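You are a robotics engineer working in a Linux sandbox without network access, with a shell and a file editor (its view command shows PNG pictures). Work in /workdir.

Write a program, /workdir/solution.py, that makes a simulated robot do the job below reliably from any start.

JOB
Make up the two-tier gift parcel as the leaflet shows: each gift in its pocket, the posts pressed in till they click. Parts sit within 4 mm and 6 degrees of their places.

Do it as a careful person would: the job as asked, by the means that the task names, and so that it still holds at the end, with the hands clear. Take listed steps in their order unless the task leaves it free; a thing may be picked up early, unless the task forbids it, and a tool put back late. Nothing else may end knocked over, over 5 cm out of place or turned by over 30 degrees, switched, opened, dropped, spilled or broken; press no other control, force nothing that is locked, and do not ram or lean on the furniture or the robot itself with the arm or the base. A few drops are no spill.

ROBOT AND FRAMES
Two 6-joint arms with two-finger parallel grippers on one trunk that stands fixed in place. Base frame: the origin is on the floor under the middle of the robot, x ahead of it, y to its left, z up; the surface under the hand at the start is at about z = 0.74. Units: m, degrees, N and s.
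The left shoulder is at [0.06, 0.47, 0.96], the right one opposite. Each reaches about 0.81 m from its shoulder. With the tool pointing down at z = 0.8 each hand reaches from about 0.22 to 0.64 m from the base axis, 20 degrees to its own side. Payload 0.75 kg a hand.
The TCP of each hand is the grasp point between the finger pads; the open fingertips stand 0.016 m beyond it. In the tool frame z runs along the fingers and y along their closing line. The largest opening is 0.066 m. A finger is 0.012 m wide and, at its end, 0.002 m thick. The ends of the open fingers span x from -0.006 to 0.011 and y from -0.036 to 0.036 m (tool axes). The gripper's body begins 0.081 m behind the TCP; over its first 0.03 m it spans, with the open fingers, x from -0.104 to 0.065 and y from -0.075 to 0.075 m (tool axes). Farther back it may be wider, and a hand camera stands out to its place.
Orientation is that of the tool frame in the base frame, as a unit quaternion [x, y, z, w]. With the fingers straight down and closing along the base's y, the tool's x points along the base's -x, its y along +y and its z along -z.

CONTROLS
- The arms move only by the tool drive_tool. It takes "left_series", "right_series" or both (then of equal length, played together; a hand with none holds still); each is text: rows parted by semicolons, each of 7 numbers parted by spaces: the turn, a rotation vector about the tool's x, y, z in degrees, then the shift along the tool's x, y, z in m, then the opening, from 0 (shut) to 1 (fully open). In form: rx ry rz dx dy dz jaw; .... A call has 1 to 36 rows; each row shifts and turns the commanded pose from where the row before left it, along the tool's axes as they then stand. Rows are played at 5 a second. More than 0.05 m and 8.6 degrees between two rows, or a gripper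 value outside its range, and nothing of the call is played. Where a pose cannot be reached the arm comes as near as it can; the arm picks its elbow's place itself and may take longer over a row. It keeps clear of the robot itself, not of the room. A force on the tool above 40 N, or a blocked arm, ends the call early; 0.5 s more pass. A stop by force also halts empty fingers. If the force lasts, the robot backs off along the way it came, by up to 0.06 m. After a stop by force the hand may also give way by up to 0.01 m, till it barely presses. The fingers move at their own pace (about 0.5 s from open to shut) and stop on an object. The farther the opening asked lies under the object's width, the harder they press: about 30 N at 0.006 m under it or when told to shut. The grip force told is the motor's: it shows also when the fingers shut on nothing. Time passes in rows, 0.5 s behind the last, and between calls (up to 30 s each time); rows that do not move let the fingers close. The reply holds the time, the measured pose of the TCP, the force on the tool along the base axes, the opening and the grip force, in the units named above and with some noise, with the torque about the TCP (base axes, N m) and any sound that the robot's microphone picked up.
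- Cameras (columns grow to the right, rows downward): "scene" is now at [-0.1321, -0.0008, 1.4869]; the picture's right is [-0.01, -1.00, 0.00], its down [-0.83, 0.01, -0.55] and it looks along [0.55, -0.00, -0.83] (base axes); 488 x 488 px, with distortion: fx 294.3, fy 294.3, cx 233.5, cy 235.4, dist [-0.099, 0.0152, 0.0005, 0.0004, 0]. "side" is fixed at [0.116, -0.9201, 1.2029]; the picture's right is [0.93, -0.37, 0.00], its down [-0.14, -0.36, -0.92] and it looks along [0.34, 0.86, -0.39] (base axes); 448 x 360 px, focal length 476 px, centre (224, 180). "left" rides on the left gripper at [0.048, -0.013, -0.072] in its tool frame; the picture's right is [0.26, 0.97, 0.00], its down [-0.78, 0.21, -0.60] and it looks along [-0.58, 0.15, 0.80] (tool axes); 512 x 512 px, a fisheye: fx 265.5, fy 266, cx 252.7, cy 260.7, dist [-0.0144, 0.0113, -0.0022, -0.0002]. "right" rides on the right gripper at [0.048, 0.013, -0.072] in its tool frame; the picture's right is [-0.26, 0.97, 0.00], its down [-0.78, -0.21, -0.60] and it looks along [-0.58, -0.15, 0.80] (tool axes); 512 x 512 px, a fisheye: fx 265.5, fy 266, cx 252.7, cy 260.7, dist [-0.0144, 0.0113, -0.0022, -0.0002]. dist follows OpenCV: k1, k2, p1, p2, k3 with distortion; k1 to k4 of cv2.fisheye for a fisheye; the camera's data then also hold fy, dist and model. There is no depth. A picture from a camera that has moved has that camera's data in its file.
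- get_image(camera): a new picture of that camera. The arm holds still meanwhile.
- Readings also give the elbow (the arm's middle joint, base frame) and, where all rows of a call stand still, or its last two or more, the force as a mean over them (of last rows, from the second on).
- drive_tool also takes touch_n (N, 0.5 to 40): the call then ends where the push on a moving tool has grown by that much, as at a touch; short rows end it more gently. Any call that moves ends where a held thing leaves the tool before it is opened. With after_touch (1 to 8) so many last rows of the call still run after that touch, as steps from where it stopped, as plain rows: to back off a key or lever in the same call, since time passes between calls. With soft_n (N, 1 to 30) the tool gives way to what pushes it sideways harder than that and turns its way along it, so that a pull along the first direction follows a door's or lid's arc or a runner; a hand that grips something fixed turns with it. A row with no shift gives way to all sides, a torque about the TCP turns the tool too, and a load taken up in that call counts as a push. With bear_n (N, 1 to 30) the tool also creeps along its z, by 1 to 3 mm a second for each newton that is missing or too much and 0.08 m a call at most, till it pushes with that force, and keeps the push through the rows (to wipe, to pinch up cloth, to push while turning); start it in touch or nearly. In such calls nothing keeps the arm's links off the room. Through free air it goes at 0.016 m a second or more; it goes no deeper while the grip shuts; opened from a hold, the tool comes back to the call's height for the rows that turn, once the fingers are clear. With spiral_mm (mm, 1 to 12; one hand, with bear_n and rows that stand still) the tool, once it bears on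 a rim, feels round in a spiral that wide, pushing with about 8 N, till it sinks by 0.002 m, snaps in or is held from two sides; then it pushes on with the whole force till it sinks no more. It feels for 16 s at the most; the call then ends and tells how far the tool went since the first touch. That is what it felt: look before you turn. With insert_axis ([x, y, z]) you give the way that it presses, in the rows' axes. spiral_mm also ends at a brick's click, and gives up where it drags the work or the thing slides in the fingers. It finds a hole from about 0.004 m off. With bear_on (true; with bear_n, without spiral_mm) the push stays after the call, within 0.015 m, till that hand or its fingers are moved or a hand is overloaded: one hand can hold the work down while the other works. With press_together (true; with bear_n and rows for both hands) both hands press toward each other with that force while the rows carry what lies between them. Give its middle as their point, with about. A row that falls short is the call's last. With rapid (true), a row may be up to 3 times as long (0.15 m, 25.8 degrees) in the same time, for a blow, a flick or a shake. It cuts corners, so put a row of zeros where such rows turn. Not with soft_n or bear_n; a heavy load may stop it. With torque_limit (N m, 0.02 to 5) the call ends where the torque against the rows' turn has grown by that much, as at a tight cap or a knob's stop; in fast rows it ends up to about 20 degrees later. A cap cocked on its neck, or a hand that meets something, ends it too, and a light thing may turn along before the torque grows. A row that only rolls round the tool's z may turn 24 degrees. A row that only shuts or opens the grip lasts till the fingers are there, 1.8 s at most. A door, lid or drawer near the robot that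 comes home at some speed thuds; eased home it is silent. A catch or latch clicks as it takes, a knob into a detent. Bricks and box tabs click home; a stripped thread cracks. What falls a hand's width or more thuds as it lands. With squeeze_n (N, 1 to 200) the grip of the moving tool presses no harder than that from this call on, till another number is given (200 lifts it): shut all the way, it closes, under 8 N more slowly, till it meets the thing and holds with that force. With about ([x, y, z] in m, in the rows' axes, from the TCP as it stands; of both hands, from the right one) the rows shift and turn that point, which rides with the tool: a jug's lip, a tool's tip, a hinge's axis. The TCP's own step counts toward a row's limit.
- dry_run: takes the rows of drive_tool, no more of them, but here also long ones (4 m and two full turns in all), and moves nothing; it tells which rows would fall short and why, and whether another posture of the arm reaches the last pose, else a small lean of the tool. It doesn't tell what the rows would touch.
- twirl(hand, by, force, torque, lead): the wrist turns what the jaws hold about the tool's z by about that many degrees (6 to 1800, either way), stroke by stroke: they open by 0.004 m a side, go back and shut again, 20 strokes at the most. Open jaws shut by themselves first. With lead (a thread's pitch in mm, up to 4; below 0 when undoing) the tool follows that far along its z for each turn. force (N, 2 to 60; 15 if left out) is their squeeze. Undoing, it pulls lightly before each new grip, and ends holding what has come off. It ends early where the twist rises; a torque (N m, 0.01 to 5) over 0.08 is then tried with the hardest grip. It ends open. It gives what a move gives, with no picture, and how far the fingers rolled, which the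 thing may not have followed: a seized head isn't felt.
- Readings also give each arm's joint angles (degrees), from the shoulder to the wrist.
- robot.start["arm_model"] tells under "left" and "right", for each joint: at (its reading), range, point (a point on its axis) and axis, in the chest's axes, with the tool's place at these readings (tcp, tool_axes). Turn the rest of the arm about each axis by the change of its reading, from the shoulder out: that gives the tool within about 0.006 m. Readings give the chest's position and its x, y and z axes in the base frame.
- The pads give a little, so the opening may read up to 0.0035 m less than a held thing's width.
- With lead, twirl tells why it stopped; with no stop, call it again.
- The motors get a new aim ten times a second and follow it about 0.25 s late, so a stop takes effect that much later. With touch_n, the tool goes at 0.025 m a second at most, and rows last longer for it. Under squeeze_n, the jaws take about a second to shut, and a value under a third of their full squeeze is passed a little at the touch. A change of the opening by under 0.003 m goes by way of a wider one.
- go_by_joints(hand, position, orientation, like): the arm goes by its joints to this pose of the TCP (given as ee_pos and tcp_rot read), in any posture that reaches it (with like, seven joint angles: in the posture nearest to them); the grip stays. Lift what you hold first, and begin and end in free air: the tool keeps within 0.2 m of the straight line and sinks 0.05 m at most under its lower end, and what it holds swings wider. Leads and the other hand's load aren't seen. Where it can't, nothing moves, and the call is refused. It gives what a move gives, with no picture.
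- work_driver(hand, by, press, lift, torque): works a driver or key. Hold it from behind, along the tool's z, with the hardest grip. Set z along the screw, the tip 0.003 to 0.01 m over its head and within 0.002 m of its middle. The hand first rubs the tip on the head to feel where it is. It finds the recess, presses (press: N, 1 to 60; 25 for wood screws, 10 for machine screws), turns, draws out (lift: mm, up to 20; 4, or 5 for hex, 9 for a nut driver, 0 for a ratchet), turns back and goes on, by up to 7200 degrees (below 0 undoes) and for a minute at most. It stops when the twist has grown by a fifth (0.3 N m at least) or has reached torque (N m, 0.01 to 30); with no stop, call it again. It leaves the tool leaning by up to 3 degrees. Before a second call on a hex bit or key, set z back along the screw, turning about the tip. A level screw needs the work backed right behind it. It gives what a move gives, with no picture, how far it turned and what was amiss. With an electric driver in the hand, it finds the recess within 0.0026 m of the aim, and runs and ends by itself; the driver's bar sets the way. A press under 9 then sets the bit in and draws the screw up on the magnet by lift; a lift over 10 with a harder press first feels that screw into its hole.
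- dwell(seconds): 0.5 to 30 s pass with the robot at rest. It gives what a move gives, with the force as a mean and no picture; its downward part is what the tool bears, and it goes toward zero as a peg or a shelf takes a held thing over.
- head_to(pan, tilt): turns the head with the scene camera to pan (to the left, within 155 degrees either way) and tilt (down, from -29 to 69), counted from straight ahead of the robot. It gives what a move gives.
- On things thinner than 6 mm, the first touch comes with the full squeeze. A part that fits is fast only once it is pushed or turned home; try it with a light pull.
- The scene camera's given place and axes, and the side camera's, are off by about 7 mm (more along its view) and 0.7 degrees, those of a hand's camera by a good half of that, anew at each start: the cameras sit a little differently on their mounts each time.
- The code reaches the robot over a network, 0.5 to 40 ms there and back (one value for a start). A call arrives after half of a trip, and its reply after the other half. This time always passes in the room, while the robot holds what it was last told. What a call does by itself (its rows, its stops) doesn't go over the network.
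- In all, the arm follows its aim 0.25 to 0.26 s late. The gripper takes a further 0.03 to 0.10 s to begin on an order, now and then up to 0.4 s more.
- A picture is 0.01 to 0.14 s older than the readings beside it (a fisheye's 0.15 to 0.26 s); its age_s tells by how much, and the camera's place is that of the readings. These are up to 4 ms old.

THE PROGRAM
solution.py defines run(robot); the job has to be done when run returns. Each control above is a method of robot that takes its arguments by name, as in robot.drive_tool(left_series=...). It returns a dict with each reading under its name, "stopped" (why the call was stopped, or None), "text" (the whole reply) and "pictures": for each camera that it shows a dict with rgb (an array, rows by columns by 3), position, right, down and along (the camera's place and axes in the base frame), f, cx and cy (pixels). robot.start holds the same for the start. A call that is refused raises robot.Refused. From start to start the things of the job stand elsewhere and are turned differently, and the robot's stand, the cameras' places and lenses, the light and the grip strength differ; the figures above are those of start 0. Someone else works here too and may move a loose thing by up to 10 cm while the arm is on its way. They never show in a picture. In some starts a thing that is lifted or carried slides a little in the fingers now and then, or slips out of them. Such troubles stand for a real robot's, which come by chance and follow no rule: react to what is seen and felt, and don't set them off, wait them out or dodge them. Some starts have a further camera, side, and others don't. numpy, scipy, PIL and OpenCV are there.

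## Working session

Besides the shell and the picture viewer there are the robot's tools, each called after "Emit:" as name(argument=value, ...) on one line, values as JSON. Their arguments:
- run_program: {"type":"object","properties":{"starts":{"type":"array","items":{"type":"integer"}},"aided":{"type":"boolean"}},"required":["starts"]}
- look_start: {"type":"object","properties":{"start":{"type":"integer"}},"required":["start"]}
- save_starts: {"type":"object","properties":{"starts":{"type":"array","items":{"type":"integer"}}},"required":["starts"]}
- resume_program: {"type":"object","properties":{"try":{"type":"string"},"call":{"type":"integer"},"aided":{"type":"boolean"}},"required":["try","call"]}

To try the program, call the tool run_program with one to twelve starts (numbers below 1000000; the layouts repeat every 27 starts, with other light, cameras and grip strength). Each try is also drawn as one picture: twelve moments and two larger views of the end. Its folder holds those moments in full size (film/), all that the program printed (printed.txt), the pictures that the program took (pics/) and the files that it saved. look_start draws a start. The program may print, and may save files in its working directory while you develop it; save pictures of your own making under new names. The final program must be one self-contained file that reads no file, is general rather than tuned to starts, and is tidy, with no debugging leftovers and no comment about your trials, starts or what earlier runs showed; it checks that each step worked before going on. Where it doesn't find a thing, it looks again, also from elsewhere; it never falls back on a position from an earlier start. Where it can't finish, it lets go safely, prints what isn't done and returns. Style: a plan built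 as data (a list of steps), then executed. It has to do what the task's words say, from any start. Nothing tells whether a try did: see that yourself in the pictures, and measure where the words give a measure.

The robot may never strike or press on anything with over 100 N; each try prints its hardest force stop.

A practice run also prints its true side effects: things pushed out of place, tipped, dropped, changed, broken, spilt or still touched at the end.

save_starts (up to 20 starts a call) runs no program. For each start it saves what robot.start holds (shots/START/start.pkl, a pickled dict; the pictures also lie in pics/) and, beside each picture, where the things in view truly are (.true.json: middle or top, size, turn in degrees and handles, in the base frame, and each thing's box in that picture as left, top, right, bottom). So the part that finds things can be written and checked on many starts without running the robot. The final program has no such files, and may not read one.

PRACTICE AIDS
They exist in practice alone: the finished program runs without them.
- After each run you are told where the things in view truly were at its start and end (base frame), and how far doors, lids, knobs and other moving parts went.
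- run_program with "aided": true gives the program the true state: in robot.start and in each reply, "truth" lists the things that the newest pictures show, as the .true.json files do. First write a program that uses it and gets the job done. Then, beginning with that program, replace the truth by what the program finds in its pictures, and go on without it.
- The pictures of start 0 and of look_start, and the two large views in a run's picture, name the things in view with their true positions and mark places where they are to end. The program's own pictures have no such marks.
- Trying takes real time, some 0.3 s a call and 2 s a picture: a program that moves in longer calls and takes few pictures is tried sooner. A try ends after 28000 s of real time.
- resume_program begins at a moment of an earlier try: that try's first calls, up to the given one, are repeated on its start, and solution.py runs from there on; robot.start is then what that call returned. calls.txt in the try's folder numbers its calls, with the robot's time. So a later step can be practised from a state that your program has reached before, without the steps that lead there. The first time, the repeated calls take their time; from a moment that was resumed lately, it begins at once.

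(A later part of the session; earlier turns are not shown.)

```bash
cd /workdir/dev; cat src/j_packer.py
```

```text
# ---------------------------------------------------------------- the work

UNKNOWN = Solid(block((150, 900), (-750, 750), (0, 120)), pitch=1.0), shift(z=TABLE)      # where a lost part may be
ARM_GAP = 35 * MM
# How far a held part may be off, along the tool's axes: if it has stayed put, and if it has slid.
IN_HAND = spread(1, 0.6, 1, 0.5, 1, 0.5), spread(6, 0.6, 6, 0.7, 7, 0.7)
ASKEW = spread(1.5, 1.5, 1.5, 3, 1, 3), spread(5, 3, 5, 14, 3, 14)
WATCHED = spread(2, 2, 2, 1, 1.5, 1), spread(6, 3, 6, 2, 7, 2)
SURVEY = {"left": [(0.33, 0.02), (0.58, 0.02), (0.66, 0.25), (0.48, 0.22), (0.33, 0.25), (0.36, 0.48), (0.52, 0.48), (0.68, 0.46)],
          "right": [(0.5, -0.45), (0.52, -0.25), (0.58, -0.05), (0.36, -0.05)]}


def viewpoints(arm, target, rise, nearest):
    """Poses from which a hand's camera shows a point, with the bearing and the cost of each."""
    bearing, slope, distance, roll = grid(range(-105, 106, 15), range(30, 81, 10), (0, 0.04, 0.1, 0.17), (-30, 0, 30)).T
    tools = (shift(*target) @ turn("z", heading(target - arm.shoulder) + bearing) @ turn("y", 90 + slope)
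             @ turn("z", 90 + roll) @ shift(z=-nearest - distance) @ turn("x", -18) @ inverse(arm.mount))
    costs, chosen = abs(slope - rise) / 15 + 20 * distance + abs(roll) / 60, arm.reaches(tools)
    return tools[chosen], bearing[chosen], costs[chosen]


class Packer:
    """The skills from which the plan is made."""

    def __init__(self, robot):
        self.link, self.world = Link(robot), World()
        self.arms = [Arm(self.link, side) for side in SHOULDERS]
        self.sited = False
        self.taken_from = None      # the pose at which the last part was picked up
        self.whim = 0.0             # grows with each failure, so that another grasp is tried

    # ------------------------------------------------------------ going and looking

    def swing(self, arm, joints):
        """Goes to joint angles high above the table, before anything on it is known."""
        poses = arm.forward(np.linspace(arm.joints, joints, int(abs(joints - arm.joints).max() / 7) + 3)[1:])
        arm.follow(arm.nearest(shift(z=np.maximum(BLIND_HEIGHT - poses[:, 2, 3], 0)) @ poses), rests=2)

    def rise(self, arm, joints, height):
        """The way straight up from joint angles to a height."""
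        pose = arm.forward(joints)
        climb = max(height - pose[2, 3], 0)
        return arm.nearest(shift(z=np.linspace(0, climb, int(climb / 0.025) + 2)) @ pose)

    def route(self, arm, start, goal, terrain):
        """Joint angles that lead up, across as low as is clear, and down."""
        for height in np.arange(0.78, 1.2, 0.02):
            up, down = self.rise(arm, start, height), self.rise(arm, goal, height)[::-1]
            across = np.linspace(up[-1], down[0], 3 * int(abs((up[-1] - down[0]) / [4, 4, 5, 7, 7, 8]).max()) + 4)
            if not terrain.hits(arm.skin(across, arm.width), 3).any():
                return np.r_[up[1:], across[::3], down]
        raise Trouble(f"the {arm.side} arm finds no clear way")

    def travel(self, arm, joints, more=()):
        """Goes to joint angles, after the other arm has made way."""
        if abs(self.other(arm).joints - PARKED[self.other(arm).side]).max() > 8 and joints is not PARKED[arm.side]:
            self.park(self.other(arm), more)
        arm.follow(self.route(arm, arm.joints, joints, Terrain([*self.world.bodies([arm.load]), *more])), rests=2)
        if abs(arm.joints - joints).max() > 1.8:
            trace('  ASTRAY',arm.joints-joints)  #D
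            arm.aim_known = False
            arm.anchor()
            arm.slide(arm.forward(joints), rests=2)

    def park(self, arm, more=()):
        self.travel(arm, PARKED[arm.side], more)

    def look(self, arm):
        return View(self.link.picture(arm.side), arm)

    def look_at(self, arm, target, bearing=0):
        """A view of a point, as nearly as can be from the given side of the arm."""
        terrain = Terrain([*self.world.bodies(), UNKNOWN])
        tools, bearings, costs = viewpoints(arm, target, 55, 0.25)
        for joints in arm.solve(tools[np.argsort(costs + abs(bearings - bearing) / 30)]):
            skin = arm.skin(joints[None], OPENING)
            if not terrain.hits(skin, 3).any() and (self.world.fixtures or (abs(skin[..., :2]) < BLIND_REACH).all()):
                self.travel(arm, joints, [UNKNOWN])
                return [self.look(arm)]
        return []

    def watch(self, holder, rim):
        """Two views of an arm's load and of the rim below it, taken by the other arm from unlike sides."""
        arm, part, terrain = self.other(holder), holder.load, Terrain(self.world.bodies())
        marks = carry(part.pose, part.kind.skin)
        marks = marks[marks[:, 2] <= np.percentile(marks[:, 2], 30) + 5 * MM]
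        marks = np.r_[marks, marks * [1, 1, 0] + [0, 0, rim + 3 * MM]]
        taken = cKDTree(np.vstack(holder.skin(holder.nearest(shift(z=np.arange(-0.03, 0.07, 0.03)) @ holder.pose), OPENING)))

        def meets(joints):
            return np.isfinite(taken.query(arm.skin(joints, OPENING), distance_upper_bound=ARM_GAP)[0]).any(1)

        tools, bearings, costs = viewpoints(arm, np.r_[marks.mean(0)[:2], marks[:, 2].min()], 40, 0.14 + 0.7 * part.kind.radius)
        postures, screens = arm.solve(tools), [*self.world.screens([part]), *holder.bodies()]
        costs[terrain.hits(arm.skin(postures, OPENING), 3).any(1) | meets(postures)] = np.inf
        for index in np.flatnonzero(np.isfinite(costs)):
            costs[index] += 8 * hidden(carry(tools[index], arm.mount[:3, 3]), marks, screens).mean()
        alike, views = 6 * np.cos(np.radians(bearings[:, None] - bearings)) ** 2, []
        with_other = (alike + costs).min(1, initial=np.inf)
        arm.set_jaw(OPENING, rests=0)
        while len(views) < 2 and np.isfinite(costs).any():
            index = (costs + with_other).argmin()
            costs[index], path = np.inf, self.route(arm, arm.joints, postures[index], terrain)
            if not meets(np.r_[path, self.route(arm, postures[index], PARKED[arm.side], terrain)]).any():
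                arm.follow(path, rests=2)
                views.append(self.look(arm))
                with_other = alike[index]
        return views

    def other(self, arm):
        return self.arms[arm is self.arms[0]]

    def nearest_arm(self, pose):
        return min(self.arms, key=lambda arm: norm(arm.shoulder - pose[:3, 3]))

    # ------------------------------------------------------------ getting to know the table

    def spot_trays(self):
        """The rough poses of the trays, from the head's camera."""
        self.link.call("head_to", pan=8 * np.sin(9 * self.whim), tilt=48)
        scene, poses = View(self.link.picture("scene")), {}
        for tray, ground in (LARGE_TRAY, TABLE), (SMALL_TRAY, TABLE + BOARD):
            poses[tray] = spot_tray(scene, tray, ground + tray.foot, list(poses.items()))
        return poses

    def calibrate(self):
        """Finds the trays, and from many views of them the errors of the arms and their cameras."""
        for arm in self.arms:
            arm.anchor()
            self.swing(arm, PARKED[arm.side])
        poses, sightings = self.spot_trays(), []
        left, right = self.arms
        for arm, counts in (right, {SMALL_TRAY: 4, LARGE_TRAY: 6}), (left, {LARGE_TRAY: 8}):
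            views = []
            for tray, count in counts.items():
                for joints in calibration_postures(arm, poses[tray][:3, 3], count):
                    self.swing(arm, joints)
                    views.append(self.look(arm))
                    found = sight_tray(views[-1], tray, poses[tray])
                    if found.quality > 0.5:
                        sightings.append((arm, views[-1], tray, found))
            calibrate_mount(arm, views)
            arm.balance = colour_balance(views)
            if arm is right:
                self.swing(arm, PARKED[arm.side])
        poses, result = calibrate_arms(self.arms, sightings, poses)
        trace('  calibrated',len(sightings),'rms %.2f'%np.sqrt((result.fun**2).mean()),*[a.offsets for a in self.arms])  #D
        self.world.parts = [Part(tray, pose) for tray, pose in poses.items()]
        for arm, view, _, _ in sightings:
            view.attach(arm)
        return [view for _, view, _, _ in sightings]

    def survey(self):
        """Looks over the whole table, checks the known parts and seeks the others."""
        world, views = self.world, [] if self.world.parts else self.calibrate()
        for arm in self.arms:
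            for place in SURVEY[arm.side]:
                views += self.look_at(arm, np.r_[place, TABLE + 0.02], 40 * np.sin(9 * self.whim))
        fixtures, edge = find_fixtures(views)
        if world.under_way:
            del fixtures[LEAFLET]
        else:
            world.edge = edge
        world.fixtures.update(fixtures)
        keep('survey',views)  #D
        large, small, *others = world.parts
        for tray in [small] if small.seat else [large, small]:
            if not world.refit(tray, views) and not world.shows_contents(tray, views):
                views += self.find_again(tray, views)
        if small.seat:
            large.pose, small.local = small.pose @ inverse(small.seat.local), small.seat.local
        for part in others:
            if not world.covered(part) and not (world.sits if part.seat else world.refit)(part, views):
                world.parts.remove(part)
        world.seek(views, 1.5 * SURE)
        for pose, bearing in itertools.product(world.seek(views, 1.2 * SURE), (-50, 0, 50)):
            views += self.look_at(self.nearest_arm(pose), pose[:3, 3], bearing)
        world.seek(views, 0.75 * SURE)
        if world.lacking():
            raise Trouble(f"a {world.lacking()[0].name} is not found")

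    def look_round(self, tray):
        """Views of a tray from four sides."""
        return [view for arm in self.arms[::-1] for side in (-45, 45) for view in self.look_at(arm, tray.pose[:3, 3], side)]

    def find_again(self, tray, views):
        """Finds a tray that the views do not show well where it stood; gives the closer views taken for that."""
        others = [body for body in self.world.bodies([tray, tray.host]) if isinstance(body[0], Tray)]
        yaws = heading(tray.pose[:3, 0]) + np.arange(-60, 61, 3)
        for tray.pose in match_tray(views, tray.kind, tray.pose[2, 3], yaws, others)[1], tray.pose:
            closer = self.look_round(tray)
            if self.world.refit(tray, closer):
                return closer
        raise Trouble(f"the {tray.kind.name} is not found")

    def inspect(self, seats):
        """Looks at the parcel from four sides, and checks that the parts sit in their seats."""
        parts = [part for part in self.world.parts if part.seat in seats and not self.world.covered(part)]
        if parts:
            views = self.look_round(parts[0].host)
            self.world.refit(parts[0].host, views)
            for part in parts:
                if not self.world.sits(part, views):
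                    raise Trouble(f"the {part.kind.name} does not sit in its place")

    def stand_clear(self):
        for arm in self.arms:
            self.park(arm, [UNKNOWN])

    # ------------------------------------------------------------ handling

    def pick(self, move):
        """Looks at the part from above, grasps it and lifts it."""
        arm, part, grasp, world = move.arm, move.part, move.grasp, self.world
        terrain, tool = Terrain(world.bodies()), part.pose @ grasp.pose
        hovers = arm.nearest(shift(z=np.arange(0.055, 0.25, 0.01)) @ tool)
        arm.set_jaw(OPENING, rests=0)
        self.travel(arm, hovers[terrain.hits(arm.skin(hovers, OPENING), 3)[:, -1].argmin()])
        arm.anchor()
        views = [self.look(arm)]
        if not world.refit(part, views):
            raise Trouble(f"the {part.kind.name} has moved")
        tool = part.pose @ grasp.pose
        above = shift(*(LIFT * unit(np.cross(np.cross(tool[:3, 1], [0, 0, 1]), tool[:3, 1])))) @ tool
        arm.set_jaw(grasp.opening, rests=int(grasp.opening < OPENING))
        arm.slide(above, tool, step=7 * MM, rests=1, learn=True)
        trace('  at grasp',off(arm.pose,tool),'F',arm.push)  #D
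        arm.set_jaw(0)
        trace('  closed %.1f of %.1f'%(arm.width*1e3,grasp.width*1e3),off(arm.pose,tool))  #D
        if not max(grasp.width - 5.5 * MM, 0.7 * MM) < arm.width < grasp.width + (3 + 0.7 * grasp.skew) * MM:
            raise Trouble(f"the fingers missed the {part.kind.name}")
        arm.held_width, self.taken_from, world.under_way = arm.width, part.pose, True
        astray = untwist(inverse(tool) @ arm.pose) * [1, 0, 1, 0, 1, 0]
        arm.load, part.host, part.local = part, arm, inverse(grasp.pose @ twist(astray))

    def lift(self, arm, height=LIFT):
        arm.slide(shift(z=height) @ arm.pose, step=5 * MM, rests=1)

    def check_grip(self, arm, views, doubts=IN_HAND, landmarks=()):
        """Fits the held part anew, as it may have slid in the fingers; tells whether it was seen well."""
        part = arm.load
        sureness, pose = track(part.kind, part.pose, views, [*self.world.screens([part]), *fingers_at(arm.pose, arm.width)], doubts,
                               axes=arm.pose, landmarks=landmarks)
        trace('  in hand',len(views),'%.2f'%sureness,six(inverse(arm.pose)@pose@inverse(part.local)),'w %.1f'%(arm.width*1e3),'loose'*track.loose,*(refine.note if landmarks else ())); [shot(v,'hand %s %.2f'%(part.kind.name,sureness),(part.kind,pose),(part.kind,part.pose)) for v in views]  #D
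        if sureness > 0.5 * FAIRLY_SURE:
            part.pose = pose
        return sureness > FAIRLY_SURE

    def release(self, arm, opening, host=None, seat=None):
        """Lets go and draws the hand up."""
        arm.load.attach(host, seat)
        arm.load = None
        arm.set_jaw(opening)
        arm.slide(shift(z=2 * LIFT) @ arm.pose, step=8 * MM, rests=2)
        arm.anchor()

    def hover(self, arm, goal, depth):
        self.travel(arm, arm.nearest(shift(z=depth + LIFT) @ goal @ inverse(arm.load.local)))

    def put(self, arm, goal, opening, depth=0.0, doubts=IN_HAND):
        self.lift(arm)
        self.hover(arm, goal, depth)
        self.check_grip(arm, [self.look(arm)], doubts)
        arm.poise(goal, depth)
        short = arm.land(goal, depth)
        trace('  set down, short %.1f'%(short*1e3))  #D
        self.release(arm, opening)

    def set_down(self, move):
        self.pick(move)
        self.put(move.arm, move.way[-1], move.grasp.opening, doubts=ASKEW if move.grasp.skew else IN_HAND)
        if not self.world.refit(move.part, [self.look(move.arm)]):
            raise Trouble(f"the {move.part.kind.name} did not stay where it was put")

    def let_go(self):
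        """After a mishap: puts back what a hand still holds, and draws the hands up."""
        for arm in sorted(self.arms, key=lambda each: each.load is not None):
            if arm.load and arm.holds:
                self.put(arm, self.taken_from, arm.width + 14 * MM, 14 * MM * (arm.load.kind in HOLDER_PLACES and lean(self.taken_from) < 10))
            elif arm.load:
                arm.load.host, arm.load.local, arm.load = None, self.taken_from, None
            arm.set_jaw(arm.width + 14 * MM)
            self.lift(arm, 2 * LIFT)
            arm.anchor()

    def line_up(self, arm, tray, local, depth, watched):
        """Poises the load over its place in a tray, after a look at both."""
        self.hover(arm, tray.pose @ local, depth)
        views = [self.look(arm)]
        seen = [self.check_grip(arm, views), self.world.refit(tray, views)]
        arm.poise(tray.pose @ local, depth)
        if watched or not all(seen):
            views = [*self.watch(arm, (tray.pose @ local)[2, 3] - arm.load.kind.foot + depth), self.look(arm)]
            if not (self.world.refit(tray, views) or seen[1] or self.world.shows_contents(tray, views)):
                raise Trouble(f"the {tray.kind.name} has moved")
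            self.check_grip(arm, views, WATCHED, self.world.landmarks(tray))

    def insert(self, move, seat):
        arm, part, world = move.arm, move.part, self.world
        tray = world.tray(seat.tray)
        local, plain = inverse(tray.pose) @ move.way[-1], part.kind in GIFTS and lean(part.pose) < 3
        self.pick(move)
        self.lift(arm)
        for attempt in range(5):
            self.line_up(arm, tray, local, seat.depth, attempt or not plain)
            goal, clicks = tray.pose @ local, self.link.clicks
            short = arm.land(goal, seat.depth)
            trace('  LANDED',part.kind.name,'short %.1f'%(short*1e3),off(part.pose,goal))  #D
            if short < HOME:
                break
            self.lift(arm)
            arm.anchor()
        else:
            raise Trouble(f"the {part.kind.name} does not go in")
        while seat.clicks and self.link.clicks == clicks and arm.push < 14:
            arm.play(arm.told_joints(arm.aim) + [0, 0.3, 0.13, 0, 0, 0])
            trace('  press',off(part.pose,goal),arm.push,self.link.clicks-clicks)  #D
        self.release(arm, move.grasp.opening, tray, seat)
        part.local = local
        if not world.sits(part, [self.look(arm)]):
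            self.inspect([seat])

    def set_aside(self, part, keep_free, depth=0):
        """Sets a gift down at a free spot; or else one that stands in the way of that."""
        move = plan_move(self.world, self.arms, part, None, True, keep_free, self.whim)
        if not move or depth > 3:
            raise Trouble(f"the {part.kind.name} is in the way")
        trace_move(move,'aside')  #D
        if move.blockers:
            self.set_aside(move.blockers[0], np.r_[keep_free, move.swept], depth + 1)
        else:
            self.set_down(move)

    # ------------------------------------------------------------ the steps

    def site_tray(self):
        """Sets the large tray down where both arms reach its places well."""
        if self.sited or self.whim > 1:
            return
        for _ in range(8):
            move = plan_site(self.world, self.arms)
            if move: trace_move(move,'site')  #D
            if not move or not move.blockers:
                break
            self.set_aside(move.blockers[0], move.swept)
        if move and not move.blockers:
            arm, tray = move.arm, move.part
            self.pick(move)
            way = [shift(z=20 * MM) @ pose @ inverse(tray.local) for pose in (tray.pose, *move.way)]
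            arm.slide(way[0], step=3 * MM, rests=1)
            trace('  lifted',off(arm.pose,way[0]),arm.lead)  #D
            arm.slide(*way[1:], step=6 * MM, swivel=3, rests=2)
            trace('  carried',off(arm.pose,way[-1]),arm.lead)  #D
            self.check_grip(arm, [self.look(arm)])
            arm.poise(move.way[-1], 0.0)
            arm.land(move.way[-1], 0.0, TOUCH + 2)
            self.release(arm, move.grasp.opening)
            tray.pose = move.way[-1]
            if not self.world.refit(tray, [self.look(arm)]):
                raise Trouble("the large tray did not stay where it was put")
        self.sited = True

    def make_room(self):
        """Sets aside the gifts that the parcel would hem in."""
        world, tray = self.world, self.world.tray(LARGE_TRAY)
        if self.whim > 1 or any(part.seat for part in world.parts):
            return
        for part in [part for kind in GIFTS for part in world.loose(kind)] * 2:
            if norm((part.pose - tray.pose)[:3, 3]) < 0.3 and hemmed_in(world, self.arms, part):
                self.set_aside(part, carry(tray.pose, 1.25 * LARGE_TRAY.points))

    def fill(self, seat):
        """Brings a part of the right kind to its seat."""
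        world = self.world
        for _ in range(8):
            goal, parts = world.place_of(seat), world.loose(seat.kind)
            if not parts:
                raise Trouble(f"no {seat.kind.name} is found")
            for by_stages in False, True:
                moves = [plan_move(world, self.arms, part, goal, by_stages, whim=self.whim) for part in parts]
                move = min(filter(None, moves), key=lambda each: each.cost, default=None)
                if move and move.cost < 2 * MOVE_COST + 1:
                    break
            if not move:
                raise Trouble(f"no way is found to bring the {seat.kind.name} to its place")
            trace_move(move,'fill')  #D
            if move.blockers:
                self.set_aside(move.blockers[0], move.swept)
            elif norm(move.way[-1][:3, 3] - goal[:3, 3]) > MM:
                self.set_down(move)
            else:
                return self.insert(move, seat)
        raise Trouble(f"the {seat.kind.name} does not get nearer to its place")

    def fill_all(self, seats):
        """Fills seats, the farthest from the arm that brings their parts first."""
        shoulder = SHOULDERS["left" if seats[0].kind in GIFTS else "right"]
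        for seat in sorted(seats, key=lambda each: -norm(self.world.place_of(each)[:3, 3] - shoulder)):
            if not self.world.seated(seat):
                checkpoint(self,seat.kind.name)  #D
                self.fill(seat)


# ---------------------------------------------------------------- the plan

CARTONS = seats((TEA, COFFEE, DATES), LARGE_TRAY, CARTON_POCKETS)
JARS = seats((JAM, HONEY, JAM, HONEY), LARGE_TRAY, JAR_POCKETS)
POSTS = seats([POST] * 4, LARGE_TRAY, POST_HOLES, depth=14 * MM, clicks=True)
UPPER_TIER = Seat(SMALL_TRAY, LARGE_TRAY, shift(0, 35 * MM, 83 * MM + SMALL_TRAY.foot), 20 * MM)
SWEETS = seats((BLUE, PINK, ORANGE, PINK, BLUE), SMALL_TRAY, SWEET_POCKETS)
GREETING = seats([SIGN], SMALL_TRAY, [SLOT])
HANDLE = seats([ARCH], SMALL_TRAY, [SMALL_TRAY.insert])
LOWER_TIER = CARTONS + JARS + POSTS
ROWS = CARTONS, JARS, POSTS, [UPPER_TIER], SWEETS, GREETING, HANDLE
SEATS = sum(ROWS, [])

PLAN = [
    ("find the parts", Packer.survey),
    ("set the large tray within reach", Packer.site_tray),
    ("make room round it", Packer.make_room),
    ("put the cartons in the back row", Packer.fill_all, CARTONS),
    ("put the jars in the front row", Packer.fill_all, JARS),
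    ("press the posts in till they click", Packer.fill_all, POSTS),
    ("check the lower tier", Packer.inspect, LOWER_TIER),
    ("set the small tray on the posts", Packer.fill_all, [UPPER_TIER]),
    ("put the sweets in the small tray", Packer.fill_all, SWEETS),
    ("stand the sign in its slot", Packer.fill_all, GREETING),
    ("set the arch in its holes", Packer.fill_all, HANDLE),
    ("check the upper tier", Packer.inspect, SWEETS + GREETING + HANDLE),
    ("take the hands away", Packer.stand_clear),
]
MISHAPS_PER_STEP = 6


def execute(packer, plan):
    """Works through the plan, from its top again after each mishap; gives the steps left undone."""
    mishaps, index = Counter(), 0
    while index < len(plan) and mishaps[index] < MISHAPS_PER_STEP:
        words, skill, *arguments = plan[index]
        try:
            checkpoint(packer,words)  #D
            skill(packer, *arguments)
            index += 1
        except Trouble as trouble:
            print(f"Could not {words}: {trouble}.")
            mishaps[index] += 1
            packer.whim, index = 0.5 * (mishaps[index] - 1), 0
            for _ in range(3):
                with contextlib.suppress(Trouble):
                    packer.let_go()
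                    break
    return plan[index:]


def run(robot):
    packer = Packer(robot)
    undone = execute(packer, PLAN)
    if undone:
        with contextlib.suppress(Trouble):
            packer.stand_clear()
        print("Not done: " + "; ".join(words for words, *_ in undone) + ".")
    else:
        print("The parcel is made up.")
```

```bash
cd /workdir/dev; cat src/i_planning.py src/h_world.py
```

```text
# ---------------------------------------------------------------- planning

MOVE_COST, ASIDE_COST = 3.0, 4.5
CRAMP_COSTS = np.array([0, 1.8, 0.5, 0.1, 0])     # by the margins that a finger keeps; the hand's body needs one more
LIFT = 30 * MM


@dataclass
class Move:
    """One carry of a part."""
    cost: float
    part: Part
    arm: Arm
    grasp: Grasp
    way: list               # poses of the part; the last is its goal
    blockers: list          # gifts that must be set aside first
    swept: np.ndarray       # points that the move needs free


def hand_costs(terrain, tools, openings):
    """How cramped the hand is at each pose, and what it would hit."""
    fingers = finger_skin(openings)
    points = carry(tools, np.concatenate([fingers, np.broadcast_to(BODY_SKIN, (len(tools), *BODY_SKIN.shape))], axis=1))
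    is_body = np.int8(np.arange(points.shape[1]) >= fingers.shape[1])
    hits = terrain.hits(points, is_body)
    costs = CRAMP_COSTS[np.maximum(terrain.room(points) - is_body, 0)].max(1) + ASIDE_COST * hits.sum(1)
    return np.where(hits[:, -1], np.inf, costs), hits


def hold_costs(arms, kind, pose, terrain):
    """The cost of holding a part at a pose: by arm, symmetry and grasp."""
    tools = pose @ kind.symmetries[:, None] @ np.array([grasp.pose for grasp in kind.grasps])
    openings = np.array([grasp.opening for grasp in kind.grasps])
    costs = np.full((len(arms), *tools.shape[:2]), np.inf)
    for index, arm in enumerate(arms):
        chosen = (tools[..., 2, 2] < -0.35) & (norm(arm.wrist(tools)) < FULL_REACH)
        chosen[chosen] = arm.reaches(tools[chosen]) & arm.reaches(shift(z=0.6 * LIFT) @ tools[chosen])
        costs[index][chosen] = arm.strain(tools[chosen]) + hand_costs(terrain, tools[chosen], openings[chosen.nonzero()[1]])[0]
    return costs


def free_spots(world, terrain, kind, keep_free):
    """Level, open places: some that suit each arm, and some that both arms reach."""
    places = np.c_[grid(*map(range, terrain.SHAPE)) * terrain.CELL + terrain.CORNER, np.zeros(terrain.SHAPE.prod())]
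    places[:, 2] = terrain.under(places)
    heights = np.float32(places[:, 2]).reshape(terrain.SHAPE)
    empty = heights < TABLE + BOARD + 2 * MM
    empty[tuple(terrain.cells(keep_free).T)] = False
    even = cv2.morphologyEx(heights, cv2.MORPH_GRADIENT, np.ones((3, 3))) < 2 * MM
    room, flat = (cv2.distanceTransform(np.uint8(mask), cv2.DIST_L2, 3).ravel() * terrain.CELL for mask in (empty, empty & even))
    suits = (flat > kind.radius) & (world.inland(places) > 0.06) & (abs(places[:, 1]) < 0.52)
    places, room = places[suits], np.minimum(room[suits], 0.12)
    left, right = (norm((places - shoulder)[:, :2]) for shoulder in SHOULDERS.values())
    return [spot for reach, count in ((left, 4), (right, 1), (np.maximum(left, right), 5))
            for spot in peaks(room - np.maximum(0.5 * (reach - 0.48), 0) - np.maximum(0.35 - reach, 0), places, count, 0.06)]


def plan_move(world, arms, part, goal, by_stages, keep_free=np.zeros((0, 3)), whim=0.0):
    """The first move of the cheapest way for a part to its goal, or with no goal to any free spot.

    By stages, the part may be set down on the way: to grasp it anew, stand it up or hand it over.
    """
    kind, terrain = part.kind, world.terrain([part])
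    rests = [UPRIGHT] * (kind in GIFTS) + kind.rests[1:] * int(lean(part.pose) > 30)
    poses = [] if goal is None else [goal]
    for spot, rest in itertools.product(free_spots(world, terrain, kind, keep_free) if by_stages else [], rests):
        yaws = range(0, 360 // (kind.turns or 360), 15) if abs(rest[2, 2]) > 0.5 else range(0, 360, 30)
        poses += [shift(*spot) @ turn("z", yaw) @ kind.resting(rest, (0, 0, 0)) for yaw in yaws]
    holds = np.array([hold_costs(arms, kind, pose, terrain) for pose in [*poses, part.pose]])
    costs = holds.min(2)
    extras = MOVE_COST + np.array([grasp.cost for grasp in kind.grasps]) + whim * np.random.rand(len(kind.grasps))
    ends = np.full(len(costs), np.inf)
    if goal is None:
        ends[:-1] = np.minimum(costs[:-1, 0].min(1), ASIDE_COST)
    else:
        ends[0], costs[0][:, [grasp.skew > 0 for grasp in kind.grasps]] = 0.0, np.inf
    to_go = ends
    for _ in range(4):
        onward = costs + to_go[:, None, None]
        totals = costs + extras + onward[:-1].min(0, initial=np.inf)
        to_go = np.minimum(ends, totals.min((1, 2)))
    if np.isinf(to_go[-1]):
        return None
    arm, index = np.unravel_index(totals[-1].argmin(), totals.shape[1:])
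    stage, grasp = onward[:-1, arm, index].argmin(), kind.grasps[index]
    taken, set_down = kind.symmetries[holds[[-1, stage], arm, :, index].argmin(1)]
    tools = np.array([part.pose @ taken, poses[stage] @ set_down]) @ grasp.pose
    hits = hand_costs(terrain, tools, np.full(2, grasp.opening))[1].any(0)
    return Move(to_go[-1], part, arms[arm], replace(grasp, pose=taken @ grasp.pose), [poses[stage] @ set_down @ inverse(taken)],
                list(itertools.compress(terrain.movable, hits)), np.vstack(carry(tools, np.r_[BODY_SKIN, finger_skin(OPENING)])))


def hemmed_in(world, arms, part):
    """Whether a part will be much harder to pick up once the parcel has grown."""
    parcel = [(seat.kind, world.tray(LARGE_TRAY).pose @ seat.in_parcel) for seat in LOWER_TIER + [UPPER_TIER] + SWEETS]
    extras = [grasp.cost for grasp in part.kind.grasps]
    now, later = ((hold_costs(arms, part.kind, part.pose, world.terrain([part], more)) + extras).min() for more in ([], parcel))
    return later > now + 1.5


def row_costs(arm, sites, row, bodies):
    """For each site of the large tray, how awkward it is to fill seats in turn, among bodies at the first site."""
    kind, total = row[0].kind, 0.0
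    grasps = [(symmetry @ grasp.pose, grasp.opening, grasp.cost) for symmetry in kind.symmetries for grasp in kind.grasps]
    poses, openings, extras = map(np.array, zip(*grasps))
    for seat in row:
        tools = seat.in_parcel @ poses
        chosen = (tools[:, 2, 2] < -0.55) & (extras < 1)
        costs = extras[chosen] + hand_costs(Terrain(bodies), sites[0] @ tools[chosen], openings[chosen])[0]
        tools, costs = tools[chosen][np.isfinite(costs)], costs[np.isfinite(costs)]
        least = [(costs + arm.strain(site @ tools))[arm.reaches(site @ tools)].min(initial=6.0) for site in sites]
        total, bodies = total + np.square(least) / 1.5, [*bodies, (kind, sites[0] @ seat.in_parcel)]
    return total


def filling_costs(arms, sites):
    """For each site of the large tray, how awkward it is for the arms to fill the parcel there."""
    bodies, total = [(LARGE_TRAY, sites[0])], 0.0
    for row in ROWS:
        total += np.minimum(*(row_costs(arms[row[0].kind not in GIFTS], sites, order, bodies) for order in (row, row[::-1])))
        bodies += [(seat.kind, sites[0] @ seat.in_parcel) for seat in row]
    return total


def plan_site(world, arms):
    """The move that takes the large tray to where the arms best reach its places; None if it can stay."""
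    tray = world.tray(LARGE_TRAY)
    terrain, rim = world.terrain([tray]), LARGE_TRAY.points[LARGE_TRAY.points[:, 2] < MM - LARGE_TRAY.foot]
    gap, sites = (world.fixtures[GIFT_BOARD][:3, 3] + world.fixtures[PARTS_BOARD][:3, 3]) / 2, [tray.pose]
    for y, yaw in grid(np.arange(-0.08, 0.08, 0.01), range(0, 360, 15)):
        row = shift(gap[0] - world.inland(gap) + np.arange(0.1, 0.22, 0.005), gap[1] + y, tray.pose[2, 3]) @ turn("z", yaw)
        on_table = world.inland(carry(row, LARGE_TRAY.corners)).min(1) > 10 * MM
        sites += list(row[on_table & ~terrain.hits(carry(shift(z=12 * MM) @ row, rim), 2)[:, -1]][:1])
    sites = np.array(sites)
    costs = filling_costs(arms, sites) + angle_between(sites, tray.pose) / 90 + 2.0 * (np.arange(len(sites)) > 0)
    plan_site.note = (sites, costs)  #D
    best = None
    for index in np.argsort(costs)[:150]:
        for x, y in itertools.product((0, 0.5, 1), (0, -0.02, 0.02)):
            if costs[index] >= (best.cost if best else costs[0]):
                return best
            via = (1 - x) * tray.pose[:3, 3] + x * sites[index][:3, 3] + [0, y, 0]
            way = [tray.pose, *(shift(*(via - pose[:3, 3])) @ pose for pose in (tray.pose, sites[index])), sites[index]]
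            poses = shift(z=20 * MM) @ np.vstack([[tray.pose], *(between(a, b, 8) for a, b in zip(way, way[1:]))])
            swept = carry(poses, rim)
            hits = terrain.hits(swept, 2).any(0) | np.r_[terrain.hits(swept, 3).any(0)[:-1], False]
            cost = costs[index] + 1.2 * hits.sum() + 10 * abs(y)
            for arm in arms if not hits[-1] and cost < (best.cost if best else costs[0]) else ():
                for grasp in LARGE_TRAY.grasps:
                    tools = poses[::4] @ grasp.pose
                    total = cost + arm.strain(tools).max() if arm.reaches(tools).all() else np.inf
                    if total < (best.cost if best else costs[0]) and abs(np.diff(arm.solve(tools), axis=0)).max() < 120:
                        best = Move(total, tray, arm, grasp, way[1:], list(itertools.compress(terrain.movable, hits)), np.vstack(swept))
    return best


# ---------------------------------------------------------------- what stands where

SURE, FAIRLY_SURE = 0.3, 0.2      # how sure a new find must be, and how sure one in the expected place


@dataclass(eq=False)
class Seat:
    """A part's place in a tray."""
    kind: Kind
    tray: Tray
    local: np.ndarray       # the part's pose in the tray's frame
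    depth: float            # how far it goes in
    clicks: bool = False

    @property
    def in_parcel(self):
        """The part's pose in the large tray's frame."""
        return self.local if self.tray is LARGE_TRAY else UPPER_TIER.local @ self.local


def seats(kinds, tray, hollows, depth=None, clicks=False):
    depth = depth or tray.depth
    return [Seat(kind, tray, shift(hollow.x * MM, hollow.y * MM, kind.foot - depth), depth, clicks)
            for kind, hollow in zip(kinds, hollows)]


@dataclass(eq=False)
class Part:
    kind: Kind
    local: np.ndarray       # the pose in the host's frame
    host: object = None     # the tray that it sits in, or the arm that holds it
    seat: Seat = None

    @property
    def pose(self):
        return self.host.pose @ self.local if self.host else self.local

    @pose.setter
    def pose(self, pose):
        self.local = inverse(self.host.pose) @ pose if self.host else pose

    def attach(self, host, seat=None):
        pose = self.pose
        self.host, self.seat = host, seat
        self.pose = pose


class Terrain:
    """The heights of bodies on the table, each grown by several margins."""

    MARGINS = np.array([1.5, 4, 8, 16]) * MM
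    CELL, CORNER, SHAPE = 2 * MM, np.array([0.0, -0.8]), np.array([500, 800])

    def __init__(self, fixed, movable=()):
        self.movable = list(movable)
        self.heights = np.tile(np.float32(TABLE + self.MARGINS), (*self.SHAPE, 1))
        self.owners = np.full(self.heights.shape, -1, np.int8)
        owned = [(-1, *body) for body in fixed] + [(index, part.kind, part.pose) for index, part in enumerate(movable)]
        for owner, solid, pose in owned:
            for corners, planes in zip(solid.pieces, solid.planes):
                self.add(owner, carry(pose, corners), planes @ inverse(pose))

    def add(self, owner, corners, planes):
        low, high = self.cells(np.array([corners.min(0) - 0.02, corners.max(0) + 0.02]))
        window = tuple(map(slice, low, high))
        places = np.dstack(np.mgrid[window]) * self.CELL + self.CORNER
        slopes = np.where(abs(planes[:, 2]) < 1e-6, 1e-6, planes[:, 2])
        limits = (self.MARGINS[:, None] - (places @ planes[:, :2].T + planes[:, 3])[:, :, None]) / slopes
        top, bottom = limits[..., slopes > 0].min(-1), limits[..., slopes < 0].max(-1)
        higher = (top > bottom) & (top > self.heights[window])
        self.heights[window][higher], self.owners[window][higher] = top[higher], owner

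    def cells(self, points):
        return np.clip(np.int32((points[..., :2] - self.CORNER) / self.CELL + 0.5), 0, self.SHAPE - 1)

    def under(self, points):
        """The height of what lies under the points."""
        return self.heights[(*np.moveaxis(self.cells(points), -1, 0), 0)] - self.MARGINS[0]

    def room(self, points):
        """How many of the margins each point keeps."""
        return (points[..., 2:] > self.heights[tuple(np.moveaxis(self.cells(points), -1, 0))]).sum(-1)

    def hits(self, points, margins):
        """For each set of points, which movable parts, and last whether any fixed body, are within the margins."""
        where = *np.moveaxis(self.cells(points), -1, 0), margins
        inside, hit = points[..., 2] < self.heights[where], np.zeros((len(points), len(self.movable) + 1), bool)
        hit[inside.nonzero()[0], self.owners[where][inside]] = True
        return hit


class World:
    """What is known to stand on the table."""

    def __init__(self):
        self.parts, self.fixtures, self.edge = [], {}, None
        self.under_way = False      # whether any part has been picked up

    def loose(self, kind):
        return [part for part in self.parts if part.kind is kind and not part.host]

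    def tray(self, kind):
        for part in self.parts:
            if part.kind is kind:
                return part
        raise Trouble(f"the {kind.name} is not found")

    def seated(self, seat):
        return any(part.seat is seat for part in self.parts)

    def covered(self, part):
        """Whether a part is in the lower tier, with the upper tier over it."""
        return part.seat in LOWER_TIER and self.seated(UPPER_TIER)

    def bodies(self, but=()):
        return [(part.kind, part.pose) for part in self.parts if part not in but] + list(self.fixtures.items())

    def screens(self, but=()):
        """The bodies that can hide a part."""
        return [body for body in self.bodies(but) if body[0] not in (GIFT_BOARD, PARTS_BOARD, WALLS)]

    def terrain(self, but=(), more=()):
        movable = [part for kind in GIFTS for part in self.loose(kind) if part not in but]
        return Terrain([*self.bodies([*but, *movable]), *more], movable)

    def inland(self, points):
        """How far the points lie from the table's near edge."""
        return carry(inverse(self.edge), points)[..., 0]

    def settled(self, kind, pose):
        """The nearby pose in which a part rests flat on the table or a board, if there is one."""
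        up = pose[2, :3]
        flat = unit(up * [1, 1, 0]) if not kind.turns and abs(up[2]) < 0.5 else np.sign(up) * (abs(up) == abs(up).max())
        rest = pose @ twist(np.r_[0, 0, 0, unit(np.cross(flat, up)) * np.arccos(min(flat @ up, 1))])
        points = carry(rest, kind.points)
        points = points[points[:, 2] < points[:, 2].min() + MM]
        over = [board.distance(carry(inverse(place), points) * [1, 1, 0] - [0, 0, BOARD / 2]) < -MM
                for board, place in self.fixtures.items() if board in (GIFT_BOARD, PARTS_BOARD)]
        share = np.any(over, axis=0).mean()
        drop = points[:, 2].min() - TABLE - BOARD * (share > 0)
        return shift(z=-drop) @ rest if flat @ up > 0.985 and abs(drop) < 4.5 * MM and not 0 < share < 0.6 else None

    def refit(self, part, views, screens=()):
        """Fits a part anew where it is thought to rest, and tells whether it is there."""
        kind, screens = part.kind, [*self.screens([part]), *screens]
        views, settled = best_views(views, kind, part.pose, screens), self.settled(kind, part.pose)
        if isinstance(kind, Tray):
            doubts = spread(1.5, 1.5, 1, 0.3, 0.3, 0.4), spread(8, 8, 1, 0.3, 0.3, 5)
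        else:
            doubts = spread(2, 2, 1, *[2 if settled is None else 0.4] * 2, 3), spread(8, 8, 4, 6, 6, 12)
        sureness, pose = track(kind, part.pose if settled is None else settled, views, screens, doubts)
        trace('  refit',kind.name,len(views),'%.2f'%sureness,off(pose,part.pose),'loose'*track.loose,'unsettled'*(settled is None)); [shot(v,'refit %s %.2f'%(kind.name,sureness),(kind,pose),(kind,part.pose)) for v in views[:2]]  #D
        if sureness > FAIRLY_SURE:
            part.pose = pose
        return sureness > FAIRLY_SURE

    def landmarks(self, tray):
        """A tray and the parts that are fast in it."""
        return [(part.kind, part.pose) for part in self.parts if part is tray or (part.host is tray and part.seat.clicks)]

    def shows_contents(self, tray, views):
        """Whether most of the parts in a tray that are in sight show where they should."""
        shown = []
        for part in self.parts:
            screens = self.screens([part])
            if part.host is tray and any(in_sight(view, part.kind, part.pose, screens) > 0.3 for view in views):
                shown.append(part.kind.filling(part.pose, views, screens) > SURE)
        trace('  contents',shown)  #D
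        return sum(shown) > 0.6 * len(shown)

    def sits(self, part, views):
        """Whether a part is in its seat, unless the views clearly show otherwise."""
        kind, screens = part.kind, self.screens([part])
        views = [view for view in views if in_sight(view, kind, part.pose, screens) > 0.3]
        if not views:
            return True
        sureness, pose = track(kind, part.pose, best_views(views, kind, part.pose, screens, 4), screens,
                               (spread(1.5, 1.5, 1, 1, 1, 2), spread(8, 8, 10, 8, 8, 8)), lead=1.7)
        astray = (norm(carry(pose, kind.middle) - carry(part.pose, kind.middle)) > 5 * MM
                  or (angle_between(pose, part.pose) if kind.turns else lean(pose)) > 6)
        trace('  sits',part.kind.name,len(views),'%.2f'%sureness,off(pose,part.pose),'loose'*track.loose); shot(views[0],'sits %s %.2f'%(part.kind.name,sureness),(part.kind,pose),(part.kind,part.pose))  #D
        return sureness > 0.2 * FAIRLY_SURE and not (astray and sureness > SURE)

    def lacking(self):
        """The kinds of the parts whose whereabouts are not known."""
        return list((Counter(seat.kind for seat in SEATS) - Counter(part.kind for part in self.parts)).elements())

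    def place_of(self, seat):
        return self.tray(seat.tray).pose @ seat.local

    def add(self, kind, pose):
        """Enters a found part; one that lies in a seat for it, and needs no click, is taken as seated."""
        self.parts.append(Part(kind, pose))
        for seat in SEATS:
            if seat.kind is kind and not seat.clicks and norm((self.place_of(seat) - pose)[:3, 3]) < HOME and lean(pose) < 8:
                self.parts[-1] = Part(kind, seat.local, self.tray(seat.tray), seat)

    def seek(self, views, least):
        """Looks for the parts that are lacking; gives the best doubtful pose for each kind not found."""
        kinds = self.lacking()
        ground = grid(MAP_XS[::2], MAP_YS[::2], [0.0]).reshape(len(MAP_XS[::2]), -1, 3)
        ground[..., 2] = Terrain([body for body in self.bodies() if body[0] not in (HOLDERS, LEAFLET, WALLS)]).under(ground)
        left, right = (norm((ground - shoulder)[..., :2]) for shoulder in SHOULDERS.values())
        off_leaflet = LEAFLET.distance(carry(inverse(self.fixtures[LEAFLET]), ground + [0, 0, 0.02])) > 0
        possible, screens, finds = ((left < 0.88) | (right < 0.62)) & (self.inland(ground) > 0) & off_leaflet, self.screens(), []
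        for kind in dict.fromkeys(kinds):
            votes = np.max([votes_for(kind, rest, ground, views) for rest in kind.rests[:2]], axis=0)
            likely = possible & (votes > max(0.02, 0.25 * votes[possible].max()))
            places = peaks(votes[likely], ground[likely], kinds.count(kind) + 5, 0.035)
            places += [carry(self.fixtures[HOLDERS], place) for place in HOLDER_PLACES.get(kind, ())]
            places += [self.place_of(seat)[:3, 3] - [0, 0, kind.foot] for seat in SEATS
                       if self.under_way and seat.kind.foot == kind.foot and not self.seated(seat)]
            finds += [(*examine(kind, place, views, screens), kind) for place in places]
        doubtful = {}
        for sureness, pose, kind in sorted(finds, key=first, reverse=True):
            if sureness > 0 and kind in kinds and self.has_room(kind, pose):
                trace('  find',kind.name,'%.2f'%sureness,pose[:3,3]*1e3,'lean %.0f'%lean(pose),'+' if sureness > least else '')  #D
                if sureness > least:
                    self.add(kind, pose)
                    kinds.remove(kind)
                else:
                    doubtful.setdefault(kind, pose)
        return list(doubtful.values())

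    def has_room(self, kind, pose):
        """Whether a part could be at the pose without lying inside something known."""
        points = carry(pose, kind.skin)
        inside = [solid.distance(carry(inverse(place), points)) < -MM for solid, place in self.bodies() if solid is not HOLDERS]
        return np.any([points[:, 2] < TABLE - 4 * MM, *inside], axis=0).mean() < 0.15
```

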